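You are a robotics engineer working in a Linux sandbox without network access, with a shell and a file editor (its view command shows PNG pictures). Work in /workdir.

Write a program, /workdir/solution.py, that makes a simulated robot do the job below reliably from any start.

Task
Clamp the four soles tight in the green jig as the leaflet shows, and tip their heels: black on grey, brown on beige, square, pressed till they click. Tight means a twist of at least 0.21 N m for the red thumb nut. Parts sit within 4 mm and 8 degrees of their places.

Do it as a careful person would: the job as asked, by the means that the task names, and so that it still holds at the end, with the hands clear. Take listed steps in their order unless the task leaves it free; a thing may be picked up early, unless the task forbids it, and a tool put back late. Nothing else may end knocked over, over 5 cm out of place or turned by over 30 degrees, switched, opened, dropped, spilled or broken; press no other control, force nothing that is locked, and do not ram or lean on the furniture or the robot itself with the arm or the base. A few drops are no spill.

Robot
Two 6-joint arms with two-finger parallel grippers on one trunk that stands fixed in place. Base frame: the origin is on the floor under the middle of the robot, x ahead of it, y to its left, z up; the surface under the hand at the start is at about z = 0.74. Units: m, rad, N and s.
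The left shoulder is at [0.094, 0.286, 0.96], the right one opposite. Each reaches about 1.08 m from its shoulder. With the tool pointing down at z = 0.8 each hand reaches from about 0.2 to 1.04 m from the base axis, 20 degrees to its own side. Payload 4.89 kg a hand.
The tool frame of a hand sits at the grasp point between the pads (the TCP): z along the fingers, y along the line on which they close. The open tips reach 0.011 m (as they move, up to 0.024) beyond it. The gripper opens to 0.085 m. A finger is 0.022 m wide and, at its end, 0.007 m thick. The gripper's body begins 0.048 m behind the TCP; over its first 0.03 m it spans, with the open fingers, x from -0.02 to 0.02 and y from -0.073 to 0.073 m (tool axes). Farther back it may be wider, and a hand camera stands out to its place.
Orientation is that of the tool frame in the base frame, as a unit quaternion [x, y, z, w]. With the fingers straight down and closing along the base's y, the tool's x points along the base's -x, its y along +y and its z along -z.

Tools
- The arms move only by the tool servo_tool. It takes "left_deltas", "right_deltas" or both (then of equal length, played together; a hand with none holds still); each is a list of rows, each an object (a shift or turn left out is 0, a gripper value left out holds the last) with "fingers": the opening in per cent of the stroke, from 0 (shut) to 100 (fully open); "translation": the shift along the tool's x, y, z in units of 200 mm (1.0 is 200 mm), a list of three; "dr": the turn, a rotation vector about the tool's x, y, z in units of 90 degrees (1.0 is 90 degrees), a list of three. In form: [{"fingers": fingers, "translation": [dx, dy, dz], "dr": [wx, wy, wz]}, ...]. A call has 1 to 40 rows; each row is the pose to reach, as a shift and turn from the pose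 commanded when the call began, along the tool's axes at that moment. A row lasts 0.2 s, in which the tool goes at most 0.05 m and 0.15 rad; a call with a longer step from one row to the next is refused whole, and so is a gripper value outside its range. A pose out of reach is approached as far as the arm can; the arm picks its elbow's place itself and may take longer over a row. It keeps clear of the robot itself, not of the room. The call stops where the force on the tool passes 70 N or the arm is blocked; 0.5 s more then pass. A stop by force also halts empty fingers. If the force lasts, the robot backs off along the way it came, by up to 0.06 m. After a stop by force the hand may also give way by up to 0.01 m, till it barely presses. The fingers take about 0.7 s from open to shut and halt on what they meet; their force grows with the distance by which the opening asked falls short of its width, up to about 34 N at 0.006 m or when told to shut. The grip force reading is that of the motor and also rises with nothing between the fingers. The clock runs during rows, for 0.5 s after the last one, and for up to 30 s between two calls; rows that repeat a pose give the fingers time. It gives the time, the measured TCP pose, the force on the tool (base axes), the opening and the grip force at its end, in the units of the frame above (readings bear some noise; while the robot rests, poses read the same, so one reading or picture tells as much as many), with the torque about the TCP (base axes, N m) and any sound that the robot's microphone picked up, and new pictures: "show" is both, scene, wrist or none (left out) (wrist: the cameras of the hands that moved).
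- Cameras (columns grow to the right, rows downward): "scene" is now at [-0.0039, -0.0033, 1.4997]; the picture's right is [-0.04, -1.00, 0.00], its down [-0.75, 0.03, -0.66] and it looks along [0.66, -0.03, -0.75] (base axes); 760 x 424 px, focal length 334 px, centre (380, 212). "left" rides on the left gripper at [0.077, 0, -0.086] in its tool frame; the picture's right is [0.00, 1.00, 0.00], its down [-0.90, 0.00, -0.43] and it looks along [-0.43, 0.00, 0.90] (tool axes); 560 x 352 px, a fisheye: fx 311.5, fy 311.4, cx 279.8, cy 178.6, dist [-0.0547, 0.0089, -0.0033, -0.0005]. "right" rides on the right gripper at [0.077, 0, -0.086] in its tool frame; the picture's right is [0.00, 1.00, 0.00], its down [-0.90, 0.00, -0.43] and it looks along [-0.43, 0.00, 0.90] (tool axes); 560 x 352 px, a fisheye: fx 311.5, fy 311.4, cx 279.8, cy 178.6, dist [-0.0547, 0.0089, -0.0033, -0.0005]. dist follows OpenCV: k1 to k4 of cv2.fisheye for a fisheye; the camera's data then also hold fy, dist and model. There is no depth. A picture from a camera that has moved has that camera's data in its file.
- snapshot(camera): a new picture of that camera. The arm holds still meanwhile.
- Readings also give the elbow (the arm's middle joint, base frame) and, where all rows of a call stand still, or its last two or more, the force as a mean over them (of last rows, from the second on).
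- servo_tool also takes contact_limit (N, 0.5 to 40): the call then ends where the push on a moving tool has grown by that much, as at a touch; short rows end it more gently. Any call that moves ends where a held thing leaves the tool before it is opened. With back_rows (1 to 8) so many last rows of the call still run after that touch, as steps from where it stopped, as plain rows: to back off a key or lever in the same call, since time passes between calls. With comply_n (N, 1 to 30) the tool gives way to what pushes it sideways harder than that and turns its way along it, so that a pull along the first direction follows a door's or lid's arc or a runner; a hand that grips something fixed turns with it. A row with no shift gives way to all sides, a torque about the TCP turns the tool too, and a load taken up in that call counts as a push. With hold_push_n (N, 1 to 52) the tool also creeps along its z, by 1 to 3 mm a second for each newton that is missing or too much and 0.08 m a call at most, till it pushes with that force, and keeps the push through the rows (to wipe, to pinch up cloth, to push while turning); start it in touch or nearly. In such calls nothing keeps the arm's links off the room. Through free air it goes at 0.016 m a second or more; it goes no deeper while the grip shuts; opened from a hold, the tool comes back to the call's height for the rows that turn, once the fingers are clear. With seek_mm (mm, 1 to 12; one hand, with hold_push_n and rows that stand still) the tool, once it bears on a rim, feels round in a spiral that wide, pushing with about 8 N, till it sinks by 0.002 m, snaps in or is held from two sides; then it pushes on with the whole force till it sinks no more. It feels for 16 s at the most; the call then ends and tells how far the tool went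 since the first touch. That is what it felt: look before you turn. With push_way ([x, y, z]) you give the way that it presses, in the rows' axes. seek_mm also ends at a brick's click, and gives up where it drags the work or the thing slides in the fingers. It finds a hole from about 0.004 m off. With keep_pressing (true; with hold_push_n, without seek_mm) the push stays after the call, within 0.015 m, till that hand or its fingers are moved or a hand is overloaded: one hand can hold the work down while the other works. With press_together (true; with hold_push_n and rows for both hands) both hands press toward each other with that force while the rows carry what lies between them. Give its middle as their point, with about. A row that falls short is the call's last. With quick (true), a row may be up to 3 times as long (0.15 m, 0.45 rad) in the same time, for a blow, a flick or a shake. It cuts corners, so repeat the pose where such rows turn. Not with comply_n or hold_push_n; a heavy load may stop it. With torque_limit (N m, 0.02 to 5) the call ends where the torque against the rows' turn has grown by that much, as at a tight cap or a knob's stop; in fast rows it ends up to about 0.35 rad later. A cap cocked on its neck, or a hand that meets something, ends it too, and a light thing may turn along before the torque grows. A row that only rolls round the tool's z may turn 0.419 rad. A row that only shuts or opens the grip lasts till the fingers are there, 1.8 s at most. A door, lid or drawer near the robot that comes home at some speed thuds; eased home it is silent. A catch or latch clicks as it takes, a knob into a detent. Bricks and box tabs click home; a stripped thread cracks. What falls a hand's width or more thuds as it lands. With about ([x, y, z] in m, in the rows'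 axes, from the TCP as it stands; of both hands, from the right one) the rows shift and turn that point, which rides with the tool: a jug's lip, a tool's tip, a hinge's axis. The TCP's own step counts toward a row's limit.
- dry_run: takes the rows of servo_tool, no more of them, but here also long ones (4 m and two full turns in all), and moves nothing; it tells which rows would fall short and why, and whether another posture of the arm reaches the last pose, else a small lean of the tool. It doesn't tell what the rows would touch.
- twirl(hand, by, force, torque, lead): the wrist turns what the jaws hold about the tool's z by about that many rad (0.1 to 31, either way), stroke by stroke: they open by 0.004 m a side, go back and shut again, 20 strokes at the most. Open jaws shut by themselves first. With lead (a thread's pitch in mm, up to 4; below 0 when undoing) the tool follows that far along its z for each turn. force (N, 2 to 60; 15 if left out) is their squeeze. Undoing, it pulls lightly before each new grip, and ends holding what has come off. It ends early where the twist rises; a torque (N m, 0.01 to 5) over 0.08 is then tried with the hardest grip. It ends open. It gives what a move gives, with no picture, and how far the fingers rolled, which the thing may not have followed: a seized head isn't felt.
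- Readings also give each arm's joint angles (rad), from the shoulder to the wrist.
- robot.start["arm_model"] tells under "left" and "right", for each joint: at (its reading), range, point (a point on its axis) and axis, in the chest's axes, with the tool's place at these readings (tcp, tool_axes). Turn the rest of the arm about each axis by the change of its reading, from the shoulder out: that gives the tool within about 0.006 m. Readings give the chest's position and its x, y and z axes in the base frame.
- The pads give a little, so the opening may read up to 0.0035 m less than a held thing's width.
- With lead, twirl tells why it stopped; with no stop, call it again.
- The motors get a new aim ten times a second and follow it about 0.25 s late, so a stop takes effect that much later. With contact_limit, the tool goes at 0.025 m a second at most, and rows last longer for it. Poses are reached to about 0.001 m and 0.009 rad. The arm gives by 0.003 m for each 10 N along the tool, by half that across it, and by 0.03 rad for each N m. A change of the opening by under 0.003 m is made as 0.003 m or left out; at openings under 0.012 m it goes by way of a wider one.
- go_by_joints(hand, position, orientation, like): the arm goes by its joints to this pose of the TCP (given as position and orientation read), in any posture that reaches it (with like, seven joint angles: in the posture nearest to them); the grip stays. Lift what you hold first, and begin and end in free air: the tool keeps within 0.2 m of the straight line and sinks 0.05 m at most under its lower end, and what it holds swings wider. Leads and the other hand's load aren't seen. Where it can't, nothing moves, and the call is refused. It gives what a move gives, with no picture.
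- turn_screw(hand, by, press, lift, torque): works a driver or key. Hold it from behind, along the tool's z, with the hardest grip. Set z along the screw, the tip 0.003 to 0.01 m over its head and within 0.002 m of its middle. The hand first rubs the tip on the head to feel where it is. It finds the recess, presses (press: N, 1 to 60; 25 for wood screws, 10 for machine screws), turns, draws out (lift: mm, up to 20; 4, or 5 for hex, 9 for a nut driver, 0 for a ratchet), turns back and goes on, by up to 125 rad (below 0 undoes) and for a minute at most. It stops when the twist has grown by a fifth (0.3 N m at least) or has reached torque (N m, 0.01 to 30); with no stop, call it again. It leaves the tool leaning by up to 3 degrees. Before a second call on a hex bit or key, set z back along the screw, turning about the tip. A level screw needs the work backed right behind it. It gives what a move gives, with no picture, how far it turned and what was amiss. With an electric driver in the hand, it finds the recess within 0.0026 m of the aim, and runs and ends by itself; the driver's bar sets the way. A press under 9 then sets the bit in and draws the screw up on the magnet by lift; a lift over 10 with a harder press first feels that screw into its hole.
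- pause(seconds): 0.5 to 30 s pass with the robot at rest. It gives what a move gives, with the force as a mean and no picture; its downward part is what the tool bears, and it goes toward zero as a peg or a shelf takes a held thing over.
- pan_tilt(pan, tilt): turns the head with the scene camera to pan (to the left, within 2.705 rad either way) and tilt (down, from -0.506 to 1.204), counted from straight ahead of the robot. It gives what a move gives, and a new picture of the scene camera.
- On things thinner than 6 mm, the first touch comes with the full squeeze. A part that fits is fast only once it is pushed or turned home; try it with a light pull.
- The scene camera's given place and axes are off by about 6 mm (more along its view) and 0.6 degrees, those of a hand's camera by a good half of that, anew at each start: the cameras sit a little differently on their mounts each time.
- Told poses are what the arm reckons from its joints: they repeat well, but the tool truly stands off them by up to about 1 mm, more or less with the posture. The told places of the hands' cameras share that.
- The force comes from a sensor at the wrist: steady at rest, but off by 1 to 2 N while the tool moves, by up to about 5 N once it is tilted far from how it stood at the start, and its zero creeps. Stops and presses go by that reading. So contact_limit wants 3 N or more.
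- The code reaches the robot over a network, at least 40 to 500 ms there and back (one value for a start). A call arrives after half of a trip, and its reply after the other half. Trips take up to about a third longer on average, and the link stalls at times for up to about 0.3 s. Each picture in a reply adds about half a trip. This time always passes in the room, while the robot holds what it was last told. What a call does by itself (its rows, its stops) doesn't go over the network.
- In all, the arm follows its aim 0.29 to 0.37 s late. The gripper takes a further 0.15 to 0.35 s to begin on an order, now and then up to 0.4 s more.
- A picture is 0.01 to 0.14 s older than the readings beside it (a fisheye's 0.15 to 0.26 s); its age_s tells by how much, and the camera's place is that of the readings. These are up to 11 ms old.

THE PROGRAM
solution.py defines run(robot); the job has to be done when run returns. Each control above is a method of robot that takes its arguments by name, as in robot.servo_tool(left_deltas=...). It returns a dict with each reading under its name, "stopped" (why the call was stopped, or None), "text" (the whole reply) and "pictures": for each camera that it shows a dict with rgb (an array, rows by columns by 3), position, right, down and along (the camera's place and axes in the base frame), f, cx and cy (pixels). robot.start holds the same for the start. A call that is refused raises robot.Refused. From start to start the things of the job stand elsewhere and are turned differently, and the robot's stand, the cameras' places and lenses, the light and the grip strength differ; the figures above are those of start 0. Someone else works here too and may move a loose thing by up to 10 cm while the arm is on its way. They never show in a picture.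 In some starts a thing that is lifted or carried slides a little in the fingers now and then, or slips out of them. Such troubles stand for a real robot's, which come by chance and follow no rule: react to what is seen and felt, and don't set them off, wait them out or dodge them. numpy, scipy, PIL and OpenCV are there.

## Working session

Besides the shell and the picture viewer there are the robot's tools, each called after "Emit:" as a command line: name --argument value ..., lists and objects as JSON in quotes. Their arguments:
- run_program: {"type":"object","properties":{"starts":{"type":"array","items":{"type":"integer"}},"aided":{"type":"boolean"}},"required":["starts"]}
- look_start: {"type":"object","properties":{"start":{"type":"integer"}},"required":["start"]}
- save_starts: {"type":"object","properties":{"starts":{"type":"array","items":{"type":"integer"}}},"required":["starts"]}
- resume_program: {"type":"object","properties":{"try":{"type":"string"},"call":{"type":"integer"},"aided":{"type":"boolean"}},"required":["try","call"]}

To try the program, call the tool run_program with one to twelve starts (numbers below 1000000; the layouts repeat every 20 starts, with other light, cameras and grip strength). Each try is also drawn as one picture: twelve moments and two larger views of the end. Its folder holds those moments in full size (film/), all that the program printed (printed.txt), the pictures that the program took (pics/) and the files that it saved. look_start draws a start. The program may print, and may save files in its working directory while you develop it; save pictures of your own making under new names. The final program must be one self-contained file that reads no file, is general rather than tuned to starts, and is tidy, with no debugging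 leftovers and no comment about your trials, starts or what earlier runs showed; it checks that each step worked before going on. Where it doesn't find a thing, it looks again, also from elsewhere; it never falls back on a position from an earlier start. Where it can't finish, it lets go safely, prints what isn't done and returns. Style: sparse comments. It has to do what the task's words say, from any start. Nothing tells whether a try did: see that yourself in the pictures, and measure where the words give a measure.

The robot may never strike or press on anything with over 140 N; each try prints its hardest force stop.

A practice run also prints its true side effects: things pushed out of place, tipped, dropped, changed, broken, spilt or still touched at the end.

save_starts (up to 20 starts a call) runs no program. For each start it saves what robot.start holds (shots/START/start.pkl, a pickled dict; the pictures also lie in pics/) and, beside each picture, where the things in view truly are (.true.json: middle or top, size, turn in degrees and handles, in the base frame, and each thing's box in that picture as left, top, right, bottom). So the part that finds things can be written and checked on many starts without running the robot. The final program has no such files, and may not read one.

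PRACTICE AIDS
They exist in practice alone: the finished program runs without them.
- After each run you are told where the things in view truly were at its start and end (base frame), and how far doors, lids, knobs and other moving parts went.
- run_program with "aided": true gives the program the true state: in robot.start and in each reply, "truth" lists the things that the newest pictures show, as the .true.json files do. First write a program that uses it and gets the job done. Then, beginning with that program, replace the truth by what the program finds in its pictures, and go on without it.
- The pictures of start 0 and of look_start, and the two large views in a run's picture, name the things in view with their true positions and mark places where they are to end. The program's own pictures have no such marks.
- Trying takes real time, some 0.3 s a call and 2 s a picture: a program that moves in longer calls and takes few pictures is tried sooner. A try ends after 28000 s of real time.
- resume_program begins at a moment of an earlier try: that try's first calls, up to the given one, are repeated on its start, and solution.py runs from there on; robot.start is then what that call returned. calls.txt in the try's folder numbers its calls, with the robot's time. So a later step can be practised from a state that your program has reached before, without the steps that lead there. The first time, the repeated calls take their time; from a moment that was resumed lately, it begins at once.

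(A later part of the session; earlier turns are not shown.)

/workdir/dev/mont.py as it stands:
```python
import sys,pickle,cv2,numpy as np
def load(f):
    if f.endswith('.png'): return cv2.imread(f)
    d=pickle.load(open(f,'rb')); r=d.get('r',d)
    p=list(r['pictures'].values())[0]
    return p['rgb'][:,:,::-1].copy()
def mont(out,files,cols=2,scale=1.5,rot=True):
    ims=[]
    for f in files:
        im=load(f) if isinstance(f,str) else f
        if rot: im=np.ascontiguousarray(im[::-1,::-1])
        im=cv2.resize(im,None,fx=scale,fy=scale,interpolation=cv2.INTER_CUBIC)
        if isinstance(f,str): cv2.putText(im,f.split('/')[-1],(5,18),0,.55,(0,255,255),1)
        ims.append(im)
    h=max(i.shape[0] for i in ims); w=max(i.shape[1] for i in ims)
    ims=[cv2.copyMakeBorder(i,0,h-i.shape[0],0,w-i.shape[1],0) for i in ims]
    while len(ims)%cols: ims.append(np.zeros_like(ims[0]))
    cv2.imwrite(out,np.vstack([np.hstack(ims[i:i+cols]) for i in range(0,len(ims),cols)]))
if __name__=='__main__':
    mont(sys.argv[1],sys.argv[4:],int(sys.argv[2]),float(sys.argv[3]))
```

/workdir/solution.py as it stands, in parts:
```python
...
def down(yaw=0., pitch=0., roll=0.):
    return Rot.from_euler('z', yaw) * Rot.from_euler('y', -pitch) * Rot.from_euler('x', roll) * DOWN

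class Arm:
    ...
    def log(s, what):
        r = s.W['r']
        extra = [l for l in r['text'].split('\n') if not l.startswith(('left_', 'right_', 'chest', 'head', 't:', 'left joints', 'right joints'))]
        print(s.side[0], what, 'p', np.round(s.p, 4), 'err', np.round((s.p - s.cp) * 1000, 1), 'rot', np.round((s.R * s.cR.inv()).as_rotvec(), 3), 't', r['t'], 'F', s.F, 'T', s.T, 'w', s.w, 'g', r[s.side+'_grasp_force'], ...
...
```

View /workdir/v/m.png

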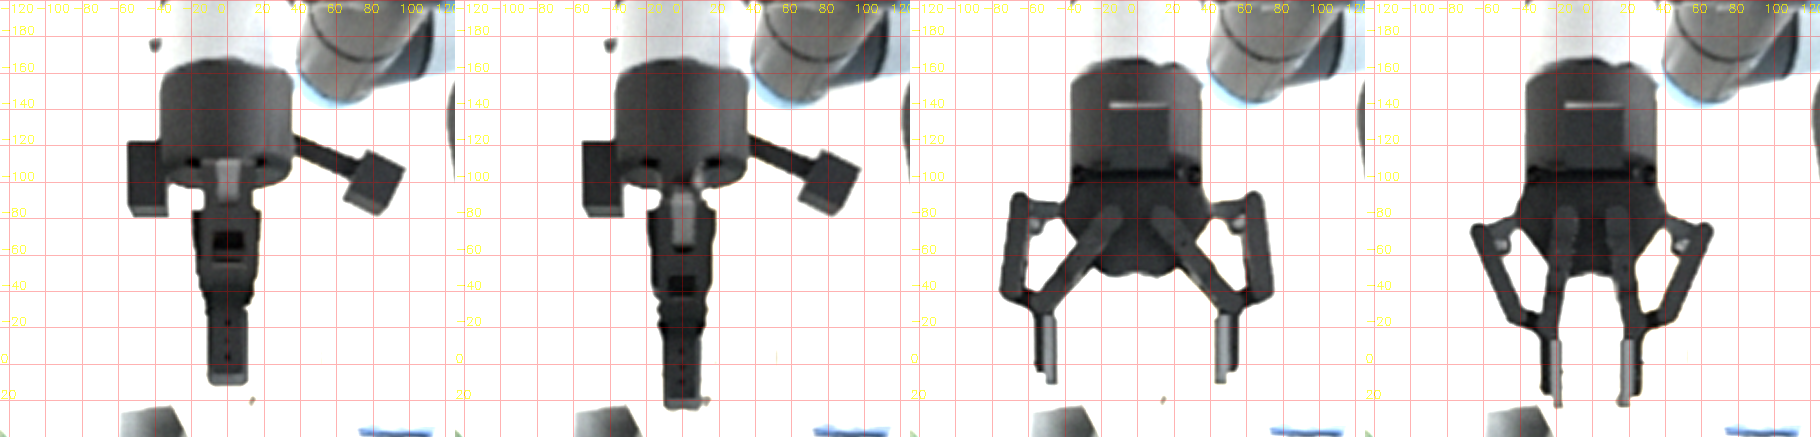

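View /workdir/v/m2.png

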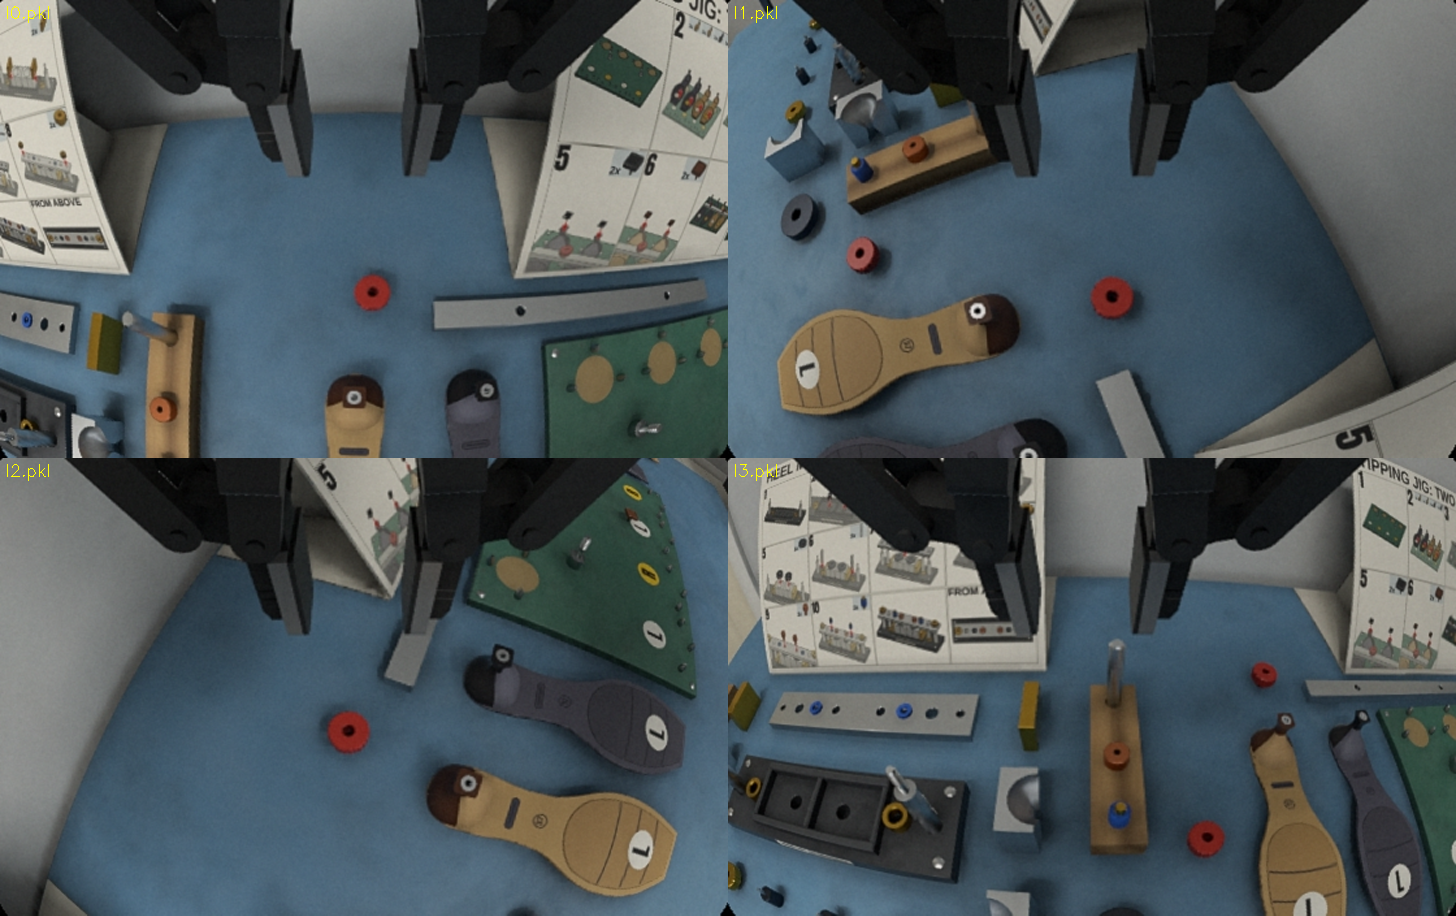

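```bash
cd /workdir && mkdir -p src
cat > src/a_base.py <<'EOF'
"""Clamp four soles in the green jig and tip their heels, as the leaflet shows."""
import itertools
import math

import cv2
import numpy as np
from scipy.optimize import least_squares
from scipy.spatial.transform import Rotation

TABLE = 0.74
UP = np.array([0.0, 0.0, 1.0])
FULL_OPENING = 0.085


class Trouble(Exception):
    """A step went wrong; it is looked at afresh and tried again."""


# ---------------------------------------------------------------- geometry

def turned(vector):
    return cv2.Rodrigues(np.asarray(vector, float))[0]


def turn_of(matrix):
    return Rotation.from_matrix(matrix[:3, :3]).as_rotvec()


def rigid(turn, place):
    pose = np.eye(4)
    pose[:3, :3], pose[:3, 3] = turn, place
    return pose


def placed(place, yaw=0.0, pitch=0.0, roll=0.0):
    return rigid(turned([0, 0, yaw]) @ turned([0, pitch, 0]) @ turned([roll, 0, 0]), place)


def shifted(pose, by):
    return rigid(pose[:3, :3], pose[:3, 3] + by)


def inverse(pose):
    return rigid(pose[:3, :3].T, -pose[:3, :3].T @ pose[:3, 3])


def apply(pose, points):
    return np.asarray(points, float) @ pose[:3, :3].T + pose[:3, 3]


def heading(pose):
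    return math.atan2(pose[1, 0], pose[0, 0])


def tilt(pose):
    return math.acos(np.clip(pose[2, 2], -1, 1))


def wrapped(angle, period=2 * math.pi):
    return (angle + period / 2) % period - period / 2


def apart(a, b):
    return math.hypot(a[0] - b[0], a[1] - b[1])


def box(x, y, z):
    return np.array(list(itertools.product(x, y, z)), float)


def circle(centre, radius, count=16):
    angles = np.arange(count) * 2 * math.pi / count
    return centre + radius * np.stack([np.cos(angles), np.sin(angles), 0 * angles], 1)


def cylinder(x, y, radius, z, count=16):
    return np.vstack([circle(np.array([x, y, level]), radius, count) for level in z])


def skin(corners, spacing):
    """Points on the faces of the box round these corners."""
    ticks = [np.linspace(low, high, math.ceil((high - low) / spacing) + 1)
             for low, high in zip(corners.min(0), corners.max(0))]
    points = np.stack(np.meshgrid(*ticks), -1).reshape(-1, 3)
    return points[((points == corners.min(0)) | (points == corners.max(0))).any(1)]


DOWN = placed([0, 0, 0], pitch=math.pi)


def tool_pose(place, yaw=0.0, pitch=0.0, roll=0.0):
    """Fingers down; at yaw 0 the camera is on the robot's side, and a positive pitch lowers it."""
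    return placed(place, yaw, -pitch, roll) @ DOWN


def tool_angles(pose):
    return Rotation.from_matrix((pose @ DOWN)[:3, :3]).as_euler("ZYX") * [1, -1, 1]


def finger_reach(opening):
    """How far the finger ends stand beyond the grasp point."""
    return math.sqrt(0.05749 ** 2 - (opening / 2 - 0.0055) ** 2) - 0.033


def hand_points(opening):
    inner, end = opening / 2, finger_reach(opening)
    parts = [skin(box((-0.02, 0.02), (-0.045, 0.045), (-0.1, -0.048)), 0.008),
             cylinder(0, 0, 0.04, np.arange(-0.29, -0.095, 0.01), 24),
             skin(box((-0.057, -0.036), (-0.018, 0.018), (-0.122, -0.082)), 0.01),
             skin(box((0.04, 0.099), (-0.02, 0.02), (-0.12, -0.08)), 0.01)]
    for side in (1, -1):
        finger = [skin(box((-0.011, 0.011), (inner, inner + 0.007), (end - 0.007, end)), 0.003),
                  skin(box((-0.011, 0.011), (inner, inner + 0.012), (end - 0.04, end - 0.007)), 0.005),
                  skin(box((-0.016, 0.016), (inner, inner + 0.032), (end - 0.062, end - 0.04)), 0.007),
                  skin(box((-0.02, 0.02), (0.04, 0.06), (-0.095, end - 0.062)), 0.008),
                  skin(box((-0.012, 0.012), (0.06, 0.073), (-0.095, end - 0.08)), 0.008)]
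        parts += [points * [1, side, 1] for points in finger]
    return np.vstack(parts)
EOF
cat > src/d_arm.py <<'EOF'


# ---------------------------------------------------------------- arms

class Arm:
    def __init__(self, robot, side):
        self.robot, self.side = robot, side
        self.outward = 1 if side == "left" else -1
        self.model = {key: np.array(value, float) for key, value in robot.start["arm_model"][side].items()}
        self.chest = rigid(np.array(robot.start["chest axes"]).T, robot.start["chest position"])
        self.lens = Lens(robot.start["pictures"][side], robot.start[side + "_position"])
        self.take(robot.start)
        self.aim = self.pose

    def take(self, reply):
        self.reply = reply
        turn = Rotation.from_quat(reply[self.side + "_orientation"]).as_matrix()
        self.pose = rigid(turn, reply[self.side + "_position"])
        self.joints = np.array(reply[self.side + "_joint angles"], float)
        self.opening = reply[self.side + "_gripper_width"]
        self.force = np.array(reply[self.side + "_contact_force"], float)
        self.torque = np.array(reply[self.side + "_wrist_torque"], float)
        self.stopped = reply["stopped"] or ""

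    def forward(self, joints):
        pose, axes, points = self.chest, [], []
        for axis, point, angle in zip(self.model["axis"], self.model["point"], joints - self.model["at"]):
            axes.append(pose[:3, :3] @ axis)
            points.append(apply(pose, point))
            turn = turned(axis * angle)
            pose = pose @ rigid(turn, point - turn @ point)
        return pose @ rigid(self.model["tool_axes"].T, self.model["tcp"]), np.array(axes), np.array(points)

    def posture(self, goal):
        """Joint angles for this tool pose, well within their ranges, or None."""
        joints = self.model["at"].copy()
        joints[6] = joints[0] + self.outward * tool_angles(goal)[0]
        for _ in range(30):
            pose, axes, points = self.forward(joints)
            error = np.r_[goal[:3, 3] - pose[:3, 3], turn_of(goal @ inverse(pose))]
            if np.abs(error).max() < 1e-3:
                joints[6] = wrapped(joints[6])
                low, high = self.model["range"].T
                free = (low < high) * 0.04
                easy = joints[3] > 0.35 and abs(joints[5] - math.pi / 2) < 1.25 and points[4:, 2].min() > TABLE + 0.1
                return joints if easy and (joints >= low + free).all() and (joints <= high - free).all() else None
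            jacobian = np.hstack([np.cross(axes, pose[:3, 3] - points), axes]).T
            step = jacobian.T @ np.linalg.solve(jacobian @ jacobian.T + 1e-4 * np.eye(6), error)
            joints += step / max(1, np.abs(step).max() / 0.4)
        return None

    def coordinates(self, pose, joints=None):
        """Place and angles of a tool pose, its yaw counted as the wrist has to turn."""
        joints = self.posture(pose) if joints is None else joints
        if joints is None:
            raise Trouble("a place is out of reach")
        angles = tool_angles(pose)
        wrist = self.outward * (joints[6] - joints[0])
        angles[0] = wrist + wrapped(angles[0] - wrist)
        return np.r_[pose[:3, 3], angles]

    def here(self):
        return self.coordinates(self.aim, self.joints)

    def servo(self, rows, **options):
        self.take(self.robot.servo_tool(**{self.side + "_deltas": rows}, **options))
        if self.stopped:
            self.aim = self.pose

    def follow(self, corners, step=0.04, opening=None, rest=0, show=None, **options):
        """Goes through these coordinates in straight legs; tells whether it got to the end unstopped."""
        poses, last = [], self.here()
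        for corner in corners:
            change = np.abs(corner - last)
            count = max(1, math.ceil(max(np.linalg.norm(change[:3]) / step, change[3:].sum() / 0.14)))
            poses += [tool_pose(row[:3], *row[3:]) for row in np.linspace(last, corner, count + 1)[1:]]
            last = corner
        poses += poses[-1:] * rest
        while poses:
            batch, poses = poses[:40], poses[40:]
            rows = []
            for pose in batch:
                change = inverse(self.aim) @ pose
                rows.append({"translation": (change[:3, 3] / 0.2).tolist(),
                             "dr": (turn_of(change) / (math.pi / 2)).tolist()})
                if opening is not None:
                    rows[-1]["fingers"] = 100 * opening / FULL_OPENING
            self.aim = batch[-1]
            self.servo(rows, **options, **({"show": show} if show and not poses else {}))
            if self.stopped:
                return False
        if np.abs(self.pose - self.aim)[:3, 3].max() > 0.005:
            self.aim = self.pose
        return True

    def shift(self, by, **options):
        return self.follow([self.here() + np.r_[by, 0, 0, 0]], **options)

    def settle(self, goal, within=0.0005):
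        """Takes out what the tool stands off the goal in free air."""
        for _ in range(3):
            off = goal[:3, 3] - self.pose[:3, 3]
            twist = turn_of(goal @ inverse(self.pose))
            if np.abs(off).max() < within and np.abs(twist).max() < 10 * within:
                break
            aim = rigid(turned(twist) @ self.aim[:3, :3], self.aim[:3, 3] + off)
            self.follow([self.coordinates(aim, self.joints)], rest=1)

    def grip(self, opening):
        aim = self.aim
        for _ in range(3):
            self.servo([{"fingers": 100 * opening / FULL_OPENING}])
            if not self.stopped:
                break
        self.aim = aim

    def picture(self):
        if self.side not in self.reply.get("pictures", {}):
            self.servo([{}], show="wrist")
        return View(self.reply["pictures"][self.side], self.lens, self.pose, self.opening)
EOF
cat > src/b_view.py <<'EOF'


# ---------------------------------------------------------------- cameras

def picture_axes(picture):
    u, _, vt = np.linalg.svd(np.array([picture["right"], picture["down"], picture["along"]], float).T)
    return u @ vt


class Lens:
    """Where a hand's camera sits: a shift from the grasp point and a small turn, in the camera's axes."""

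    def __init__(self, picture, grasp_point):
        self.told = np.r_[(picture["position"] - np.array(grasp_point)) @ picture_axes(picture), 0, 0, 0]
        self.mount = self.told.copy()


class View:
    def __init__(self, picture, lens=None, tool=None, opening=0.0):
        self.rgb = picture["rgb"].astype(np.float32)
        self.focus = np.array([picture["f"], picture.get("fy", picture["f"])])
        self.centre = np.array([picture["cx"], picture["cy"]])
        self.bend = picture.get("dist")
        self.told = rigid(picture_axes(picture), picture["position"] if lens is None else tool[:3, 3])
        self.lens, self.tool, self.opening = lens, tool, opening
        self.place()

    def place(self):
        mount = np.zeros(6) if self.lens is None else self.lens.mount
        self.pose = self.told @ rigid(turned(mount[3:]), mount[:3])
        self.eye = self.pose[:3, 3]

    def bent(self, angle):
        return np.polyval([*self.bend[::-1], 1], angle * angle)

    def project(self, points):
        local = (np.asarray(points, float) - self.eye) @ self.pose[:3, :3]
        if self.bend is None:
            scale = 1 / np.maximum(local[..., 2], 1e-6)
        else:
            across = np.hypot(local[..., 0], local[..., 1]) + 1e-12
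            angle = np.minimum(np.arctan2(across, local[..., 2]), 1.4)
            scale = angle * self.bent(angle) / across
        return self.centre + self.focus * local[..., :2] * scale[..., None]

    def ray(self, pixels):
        flat = (np.asarray(pixels, float) - self.centre) / self.focus
        depth = np.ones(flat.shape[:-1] + (1,))
        if self.bend is not None:
            angle = across = np.linalg.norm(flat, axis=-1, keepdims=True) + 1e-12
            for _ in range(6):
                angle = np.minimum(across / self.bent(angle), 1.4)
            depth = across / np.tan(angle)
        rays = np.concatenate([flat, depth], -1) @ self.pose[:3, :3].T
        return rays / np.linalg.norm(rays, axis=-1, keepdims=True)

    def on_level(self, pixels, height):
        rays = self.ray(pixels)
        return self.eye + rays * ((height - self.eye[2]) / np.minimum(rays[..., 2:], -1e-3))

    def sample(self, layer, pixels):
        pixels = np.clip(pixels, -9, 9999).astype(np.float32)
        return cv2.remap(layer, pixels[..., 0], pixels[..., 1], cv2.INTER_LINEAR)
EOF
cat > dev/lib.py <<'EOF'
import glob,sys,types
def load():
    src=''.join(open(f).read() for f in sorted(glob.glob('/workdir/src/*.py')))
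    open('/workdir/dev/merged.py','w').write(src)
    sys.path.insert(0,'/workdir/dev')
    import merged; return merged
EOF
cat > t1.py <<'EOF'
import sys,pickle,time; sys.path.insert(0,'dev')
import lib; m=lib.load(); from merged import *
np.set_printoptions(suppress=True,linewidth=150,precision=3)
class Rb: start=pickle.load(open('shots/0/start.pkl','rb'))
R=Arm(Rb,'right'); L=Arm(Rb,'left')
t=time.time()
print(L.posture(tool_pose([0.6586,-0.0948,0.8888],-0.186)), '0.534, 0.805, 0.0, 1.087, 1.888, 1.553, 0.347')
print(L.posture(tool_pose([0.6577,0.0951,0.888],0.801)), '0.295, 0.553, 0.0, 1.529, 2.086, 1.555, 1.096')
print(R.posture(tool_pose([0.6,-0.35,0.9496])), time.time()-t)
for y in (0,1,2,3,-1,-2,-3): print(y,R.coordinates(tool_pose([0.6,-0.0,0.8],y)))
print(R.posture(tool_pose([0.4,-0.1,0.76],0,-1.0)),R.posture(tool_pose([0.4,-0.1,0.76],1.5,-1.0)),R.posture(tool_pose([0.4,-0.1,0.76],-1.5,-1.0)))
for p in (0,.2,.3,.4): print(p,L.posture(tool_pose([1.004,.27,.768],-.15,p)))
print(len(hand_points(.03)))
# jig from scene
import json
OFF=json.load(open('dev/off.json'))
for i in range(20):
    d=pickle.load(open(f'shots/{i}/start.pkl','rb')); v=View(d['pictures']['scene'])
    o=np.array(OFF[str(i)]+[0])
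    def c(P): return np.median(v.sample(v.rgb,v.project(np.array([P])+o)).reshape(-1,3),0)
    g=c(box((.58,.6,.62),(-.1,0,.1),(.752,))); tb=c(box((.35,.4,.45),(-.1,0,.1),(.74,)))
    print(i,g,tb,np.log(g/g[1]),np.log(tb/tb[1]))
EOF
python3 t1.py
```

```text
[0.54  0.803 0.    1.091 1.894 1.571 0.354] 0.534, 0.805, 0.0, 1.087, 1.888, 1.553, 0.347
[0.3   0.556 0.    1.523 2.079 1.571 1.101] 0.295, 0.553, 0.0, 1.529, 2.086, 1.555, 1.096
[-0.12   0.194  0.     1.869  2.063  1.571 -0.12 ] 0.008342504501342773
0 [ 0.6  0.   0.8 -0.   0.   0. ]
1 [0.6 0.  0.8 1.  0.  0. ]
2 [ 0.6  0.   0.8  2.   0.  -0. ]
3 [0.6 0.  0.8 3.  0.  0. ]
-1 [ 0.6  0.   0.8 -1.   0.   0. ]
-2 [ 0.6  0.   0.8 -2.   0.   0. ]
-3 [0.6   0.    0.8   3.283 0.    0.   ]
None None None
0 None
0.2 [ 0.01   1.343  0.     0.408  1.949  1.543 -0.137]
0.3 [ 0.006  1.26   0.     0.622  2.179  1.529 -0.137]
0.4 [ 0.002  1.216  0.     0.762  2.374  1.514 -0.136]
2284
0 [48.785 77.516 69.672] [ 63.135  91.134 114.134] [-0.463  0.    -0.107] [-0.367  0.     0.225]
1 [51.64  77.729 70.703] [ 62.889  86.438 110.438] [-0.409  0.    -0.095] [-0.318  0.     0.245]
2 [56.125 84.806 76.131] [ 76.328 104.812 130.472] [-0.413  0.    -0.108] [-0.317  0.     0.219]
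3 [61.684 96.082 88.124] [ 81.097 115.94  146.79 ] [-0.443  0.    -0.086] [-0.357  0.     0.236]
4 [35.945 55.416 48.362] [55.631 78.098 96.008] [-0.433  0.    -0.136] [-0.339  0.     0.206]
5 [46.791 71.757 64.205] [ 59.369  82.172 103.281] [-0.428  0.    -0.111] [-0.325  0.     0.229]
6 [54.5   87.188 79.908] [ 67.484  97.895 123.484] [-0.47   0.    -0.087] [-0.372  0.     0.232]
7 [ 70.842 103.602  92.763] [ 81.846 113.848 143.438] [-0.38   0.    -0.111] [-0.33   0.     0.231]
8 [46.781 71.641 70.25 ] [ 67.378  96.688 128.484] [-0.426  0.    -0.02 ] [-0.361  0.     0.284]
9 [58.996 89.385 82.846] [ 73.4   103.311 129.998] [-0.415  0.    -0.076] [-0.342  0.     0.23 ]
10 [48.062 76.155 68.689] [55.    78.242 99.734] [-0.46   0.    -0.103] [-0.352  0.     0.243]
11 [57.109 90.586 82.062] [ 80.02  113.978 143.938] [-0.461  0.    -0.099] [-0.354  0.     0.233]
12 [53.272 79.446 72.031] [ 69.078 100.605 124.673] [-0.4    0.    -0.098] [-0.376  0.     0.214]
13 [50.344 75.817 68.226] [ 67.922  93.67  117.152] [-0.409  0.    -0.106] [-0.321  0.     0.224]
14 [53.32  79.652 68.089] [ 71.266  95.566 116.   ] [-0.401  0.    -0.157] [-0.293  0.     0.194]
15 [67.188 95.555 82.875] [ 82.69 107.25 128.57] [-0.352  0.    -0.142] [-0.26   0.     0.181]
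16 [51.169 76.217 63.938] [ 78.555 106.061 126.342] [-0.398  0.    -0.176] [-0.3    0.     0.175]
17 [62.25  94.125 81.844] [ 81.188 112.188 135.188] [-0.413  0.    -0.14 ] [-0.323  0.     0.186]
18 [54.906 88.906 80.954] [ 70.688 105.781 134.562] [-0.482  0.    -0.094] [-0.403  0.     0.241]
19 [58.975 79.262 66.672] [ 81.076 103.076 120.835] [-0.296  0.    -0.173] [-0.24   0.     0.159]
```

```bash
cd /workdir && sed -i 's/points\[4:, 2\].min() > TABLE + 0.1/points[4:6, 2].min() > TABLE + 0.1/' src/d_arm.py && cat > src/a_models.py <<'EOF'


# ---------------------------------------------------------------- the kit
# The jig's frame lies on its plate between the studs, x toward the heels.

PLATE = 0.012
SLOTS = (0.1425, 0.0475, -0.0475, -0.1425)
STUDS = (0.095, -0.095)
STUD_HEIGHT = 0.042
JIG_SOLIDS = ([box((-0.172, 0.103), (-0.19, 0.19), (-PLATE, 0)), box((-0.171, -0.142), (-0.185, 0.185), (0, 0.011))]
              + [cylinder(x, slot + y, 0.004, (0, 0.011))
                 for slot in SLOTS for x, y in ((0.058, 0.03), (0.058, -0.03), (0.092, 0))]
              + [cylinder(0, y, radius, (0, top)) for y in STUDS for radius, top in ((0.009, 0.012), (0.004, STUD_HEIGHT))])

# A sole's frame lies under its middle, x toward the heel; the others lie in the middle of the body or head.
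SOLIDS = {
    "sole": [box((-0.126, 0.005), (-0.043, 0.043), (0, 0.016)), box((0.005, 0.126), (-0.026, 0.026), (0, 0.016)),
             cylinder(0.1, 0, 0.024, (0, 0.028)), box((0.097, 0.114), (-0.0085, 0.0085), (0, 0.046))],
    "bar": [box((-0.175, 0.175), (-0.012, 0.012), (-0.007, 0.007))],
    "nut": [cylinder(0, 0, 0.015, (-0.0095, 0.0095), 24)],
    "tip": [box((-0.009, 0.009), (-0.009, 0.009), (-0.0025, 0.0025)), cylinder(0, 0, 0.0015, (-0.0145, 0), 8)],
    "holder": [box((-0.08, 0.08), (-0.02, 0.02), (-0.006, 0.006))]
              + [cylinder(x, 0, 0.005, (0, 0.02)) for x in (-0.051, -0.017, 0.017, 0.051)],
    "leaflet": [box((0.193 * part, 0.2), (-0.21, 0.21), (0, 0.265 * (part + 0.025))) for part in np.arange(0, 1, 0.025)],
}
EOF
cat > src/e_terrain.py <<'EOF'


# ---------------------------------------------------------------- room to move

class Terrain:
    """Heights of all that stands on the table."""
    CELL = 0.001
    CORNER = np.array([0.1, -0.95])
    SIZE = np.array([1250, 1900])

    def __init__(self, solids):
        heights = np.full(self.SIZE, TABLE, np.float32)
        for solid in sorted(solids, key=lambda points: points[:, 2].max()):
            outline = cv2.convexHull(np.ascontiguousarray(self.cells(solid)[:, ::-1]))
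            cv2.fillConvexPoly(heights, outline, float(solid[:, 2].max()))
        self.grown = {0: heights}

    def cells(self, points):
        return np.rint((points[..., :2] - self.CORNER) / self.CELL).astype(np.int32)

    def headroom(self, points, margin=0):
        """How far the points stay above everything within margin (mm) of them."""
        if margin not in self.grown:
            disc = cv2.getStructuringElement(cv2.MORPH_ELLIPSE, (2 * margin + 1,) * 2)
            self.grown[margin] = cv2.dilate(self.grown[0], disc)
        cells = np.clip(self.cells(points), 0, self.SIZE - 1)
        return float((points[:, 2] - self.grown[margin][cells[:, 0], cells[:, 1]]).min())

    def clearance(self, points):
        """The widest margin (mm) with which the points are free; below 0, how deep they dip in."""
        for margin in (9, 6, 4, 3, 2, 1, 0):
            room = self.headroom(points, margin)
            if room > 0:
                return margin
        return 1000 * room

    def level(self, corners, points, gap):
        """The lowest height of the tool at which it passes along these coordinates."""
        level = TABLE
        for first, last in zip(corners, corners[1:]):
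            length = apart(first, last) + 0.12 * np.abs(last - first)[3:].sum()
            for row in np.linspace(first, last, math.ceil(length / 0.012) + 1):
                level = max(level, gap - self.headroom(apply(tool_pose([*row[:2], 0], *row[3:]), points), 9))
        return level


def route(arm, goal, terrain, points, gap, lanes=()):
    """Corners of a low and short way to the goal: up, across (straight or along a lane of constant x), down."""
    start, end = arm.here(), arm.coordinates(goal)
    best, lowest = None, math.inf
    for lane in (None, *lanes):
        corners = [start, end] if lane is None else [start, np.r_[lane, start[1:]], np.r_[lane, end[1:]], end]
        level = terrain.level(corners, points, gap)
        cost = max(level, min(start[2], end[2])) + 0.02 * sum(map(apart, corners, corners[1:]))
        corners = [np.r_[corner[:2], max(corner[2], level), corner[3:]] for corner in corners]
        if cost < lowest and all(arm.posture(tool_pose(row[:3], *row[3:])) is not None for row in corners[1:]):
            best, lowest = corners, cost
    if best is None:
        raise Trouble("there is no free way")
    return best + [end]
EOF
cat > dev/build.sh <<'EOF'
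#!/bin/bash
cd /workdir; cat src/*.py > solution.py; for f in "$@"; do cat dev/$f >> solution.py; done; python3 -m py_compile solution.py
EOF
chmod +x dev/build.sh
cat > dev/exp_data.py <<'EOF'


import pickle
def find_jig0(view):
    xs, ys = np.arange(0.3, 1.0, 0.002), np.arange(-0.6, 0.6, 0.002)
    grid = np.stack(np.broadcast_arrays(xs[:, None], ys[None], TABLE + PLATE), -1)
    c = np.log(view.sample(view.rgb, view.project(grid)) + 3)
    m = ((c[..., 1] - c[..., 0] > 0.2) & (c[..., 2] - c[..., 1] < 0.06)).astype(np.float32)
    sc = cv2.boxFilter(m, -1, (190, 138)); i, j = np.unravel_index(sc.argmax(), sc.shape)
    return placed([round((xs[i] - 0.6225) / .05) * .05 + 0.657, round(ys[j] / .05) * .05, TABLE + PLATE])

def run(robot):
    arms = {s: Arm(robot, s) for s in ('left', 'right')}
    jig = find_jig0(View(robot.start['pictures']['scene']))
    o = jig[:3, 3] * [1, 1, 0]
    solids = [apply(jig, s) for s in JIG_SOLIDS] + [box((-.2, .4), (-.5, .5), (.74, .81)) + o,
              box((.41, .6), (-1, 1), (.74, 1.3)) + o, box((-.2, .2), (.51, 1), (.74, .85)) + o]
    for y in (0.005, 0.785):
        solids += [apply(placed(o + [0.17, y, TABLE]), s) for s in SOLIDS['leaflet']]
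    terrain = Terrain(solids)
    hand = hand_points(FULL_OPENING)
    data, things = [], {}
    def go(arm, goal, tag):
        goal = goal.copy()
        for _ in range(12):
            if arm.posture(goal) is not None: break
            d = np.array([0.06, 0.42 * arm.outward]) - goal[:2, 3]; goal[:2, 3] += 0.02 * d / np.linalg.norm(d)
        try:
            ok = arm.follow(route(arm, goal, terrain, hand, 0.004, (o[0] + 0.05,)), opening=FULL_OPENING, rest=1, show='wrist' if tag else None)
        except Trouble as e:
            print(tag, e); return
        err = np.abs(arm.pose - goal)[:3, 3].max()
        if not ok or err > 0.003: print(tag, arm.side, ok, arm.stopped, round(err, 4))
        if tag:
            data.append(dict(tag=tag, side=arm.side, pic=arm.reply['pictures'][arm.side], tool=arm.pose, w=arm.opening, truth=arm.reply['truth']))
            for t in arm.reply['truth']: things[t['name'], tuple(t['centre'])] = t
    def park(arm): go(arm, tool_pose([0.45, 0.55 * arm.outward, 1.0]), None)
    park(arms['right'])
    for arm in arms.values():
        s = arm.outward
        for k, (x, y, z, yaw, pitch) in enumerate(((-.04, .03, .24, 0, -.3), (-.04, .05, .17, 1.5, 0), (-.04, -.02, .17, -1.5, 0), (.09, .08, .17, 0, -.1),
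                                                   (-.06, .33, .26, 0, -.3), (.17, .37, .26, 0, -.2), (.15, .33, .2, -1.3, 0))):
            go(arm, tool_pose(o + [x, s * y, TABLE + z], s * yaw, pitch), f'survey{k}')
        for (name, c), t in list(things.items()):
            mine = ('red thumb' in name or 'clamp bar' in name or name.startswith('left')) if s > 0 else ('peg tip' in name or name.startswith('right'))
            if not mine: continue
            h = 0.15 if 'sole' in name or 'bar' in name else 0.09
            for pitch, hh in itertools.product((0, .25, .45), (h, h + .03, h + .07)):
                az = math.atan2(c[1] - 0.42 * s, c[0] - .06) * (pitch > 0)
                base = tool_pose(c, az, pitch) @ placed([0, 0, -hh])
                views = [base @ placed([0, 0, 0], a) for a in (-.6, .6)]
                if all(arm.posture(v) is not None and terrain.headroom(apply(v, hand), 9) > 0.003 for v in views): break
            else:
                print('no view', name, c); continue
            for v in views: go(arm, v, (name, c))
        park(arm)
    start = dict(robot.start)
    pickle.dump(dict(start=start, data=data, jig=jig), open('data.pkl', 'wb'))
EOF
dev/build.sh exp_data.py
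```

```text
(no output)
```

Emit:
run_program --starts '[100]' --aided true

```text
start 100: the program ran to its end; ended at 136 s after 39 calls; force stops 0; side effects: none; picture: runs/017_start100/film.png
truly, at the start (base frame, m): left grey sandal sole middle [0.618, 0.263, 0.763], turned -178.0 degrees; right grey sandal sole middle [0.618, -0.263, 0.763], turned 179.0 degrees; left beige sandal sole middle [0.618, 0.369, 0.763], turned 179.0 degrees; right beige sandal sole middle [0.561, -0.402, 0.763], turned 180.0 degrees; clamp bar middle [0.792, 0.123, 0.747], turned 90.0 degrees; red thumb nut middle [0.814, 0.35, 0.749], turned -23.0 degrees; red thumb nut middle [0.628, 0.453, 0.749], turned 167.0 degrees; black peg tip middle [0.806, -0.231, 0.748], turned 64.0 degrees; black peg tip middle [0.862, -0.427, 0.748], turned -114.0 degrees; brown peg tip middle [0.904, -0.268, 0.748], turned -102.0 degrees; brown peg tip middle [0.571, -0.046, 0.76], turned 11.0 degrees; water coupling middle [0.645, 0.525, 0.772], turned 90.0 degrees; seat core middle [0.55, 0.525, 0.748], turned -90.0 degrees; copper sprue bush middle [0.7, 0.525, 0.762], turned -90.0 degrees; drilled holder middle [0.705, 0.525, 0.753], turned -90.0 degrees; guide pillar middle [0.765, 0.525, 0.792], turned -90.0 degrees
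truly, at the end (base frame, m): left grey sandal sole middle [0.618, 0.263, 0.763], turned -178.0 degrees; right grey sandal sole middle [0.618, -0.263, 0.763], turned 179.0 degrees; left beige sandal sole middle [0.618, 0.369, 0.763], turned 179.0 degrees; right beige sandal sole middle [0.561, -0.402, 0.763], turned 180.0 degrees; clamp bar middle [0.792, 0.123, 0.747], turned 90.0 degrees; red thumb nut middle [0.814, 0.35, 0.749], turned -23.0 degrees; red thumb nut middle [0.628, 0.453, 0.749], turned 167.0 degrees; black peg tip middle [0.862, -0.427, 0.748], turned -114.0 degrees; brown peg tip middle [0.904, -0.268, 0.748], turned -102.0 degrees; brown peg tip middle [0.571, -0.046, 0.76], turned 11.0 degrees; cavity block middle [0.55, 0.602, 0.766], turned -90.0 degrees; seat core middle [0.55, 0.525, 0.748], turned -90.0 degrees; brass thumb nut middle [0.53, 0.69, 0.749], turned 90.0 degrees; water coupling middle [0.645, 0.525, 0.772], turned 90.0 degrees; cavity block middle [0.65, 0.602, 0.766], turned 90.0 degrees; core pin middle [0.53, 0.765, 0.758], turned -90.0 degrees
```

```bash
cd /workdir && cat > dev/dmont.py <<'EOF'
import sys,pickle,numpy as np; sys.path.insert(0,'/workdir/dev')
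from mont import mont
d=pickle.load(open(sys.argv[1],'rb'))['data']
sel=[x for x in d if sys.argv[2] in str(x['tag'])]
print([(x['side'],x['tag']) for x in sel])
mont('v/m.png',[x['pic']['rgb'][:,:,::-1] for x in sel],int(sys.argv[3]),float(sys.argv[4]))
EOF
python3 dev/dmont.py runs/017_start100/data.pkl survey 4 0.8; cat runs/017_start100/printed.txt; ls runs/017_start100/pics | head -4
```

```text
[('left', 'survey0'), ('left', 'survey1'), ('left', 'survey2'), ('left', 'survey3'), ('left', 'survey4'), ('left', 'survey5'), ('left', 'survey6'), ('right', 'survey0'), ('right', 'survey1'), ('right', 'survey2'), ('right', 'survey3'), ('right', 'survey4'), ('right', 'survey5'), ('right', 'survey6')]
000_left.json
000_left.png
000_right.json
000_right.png
```

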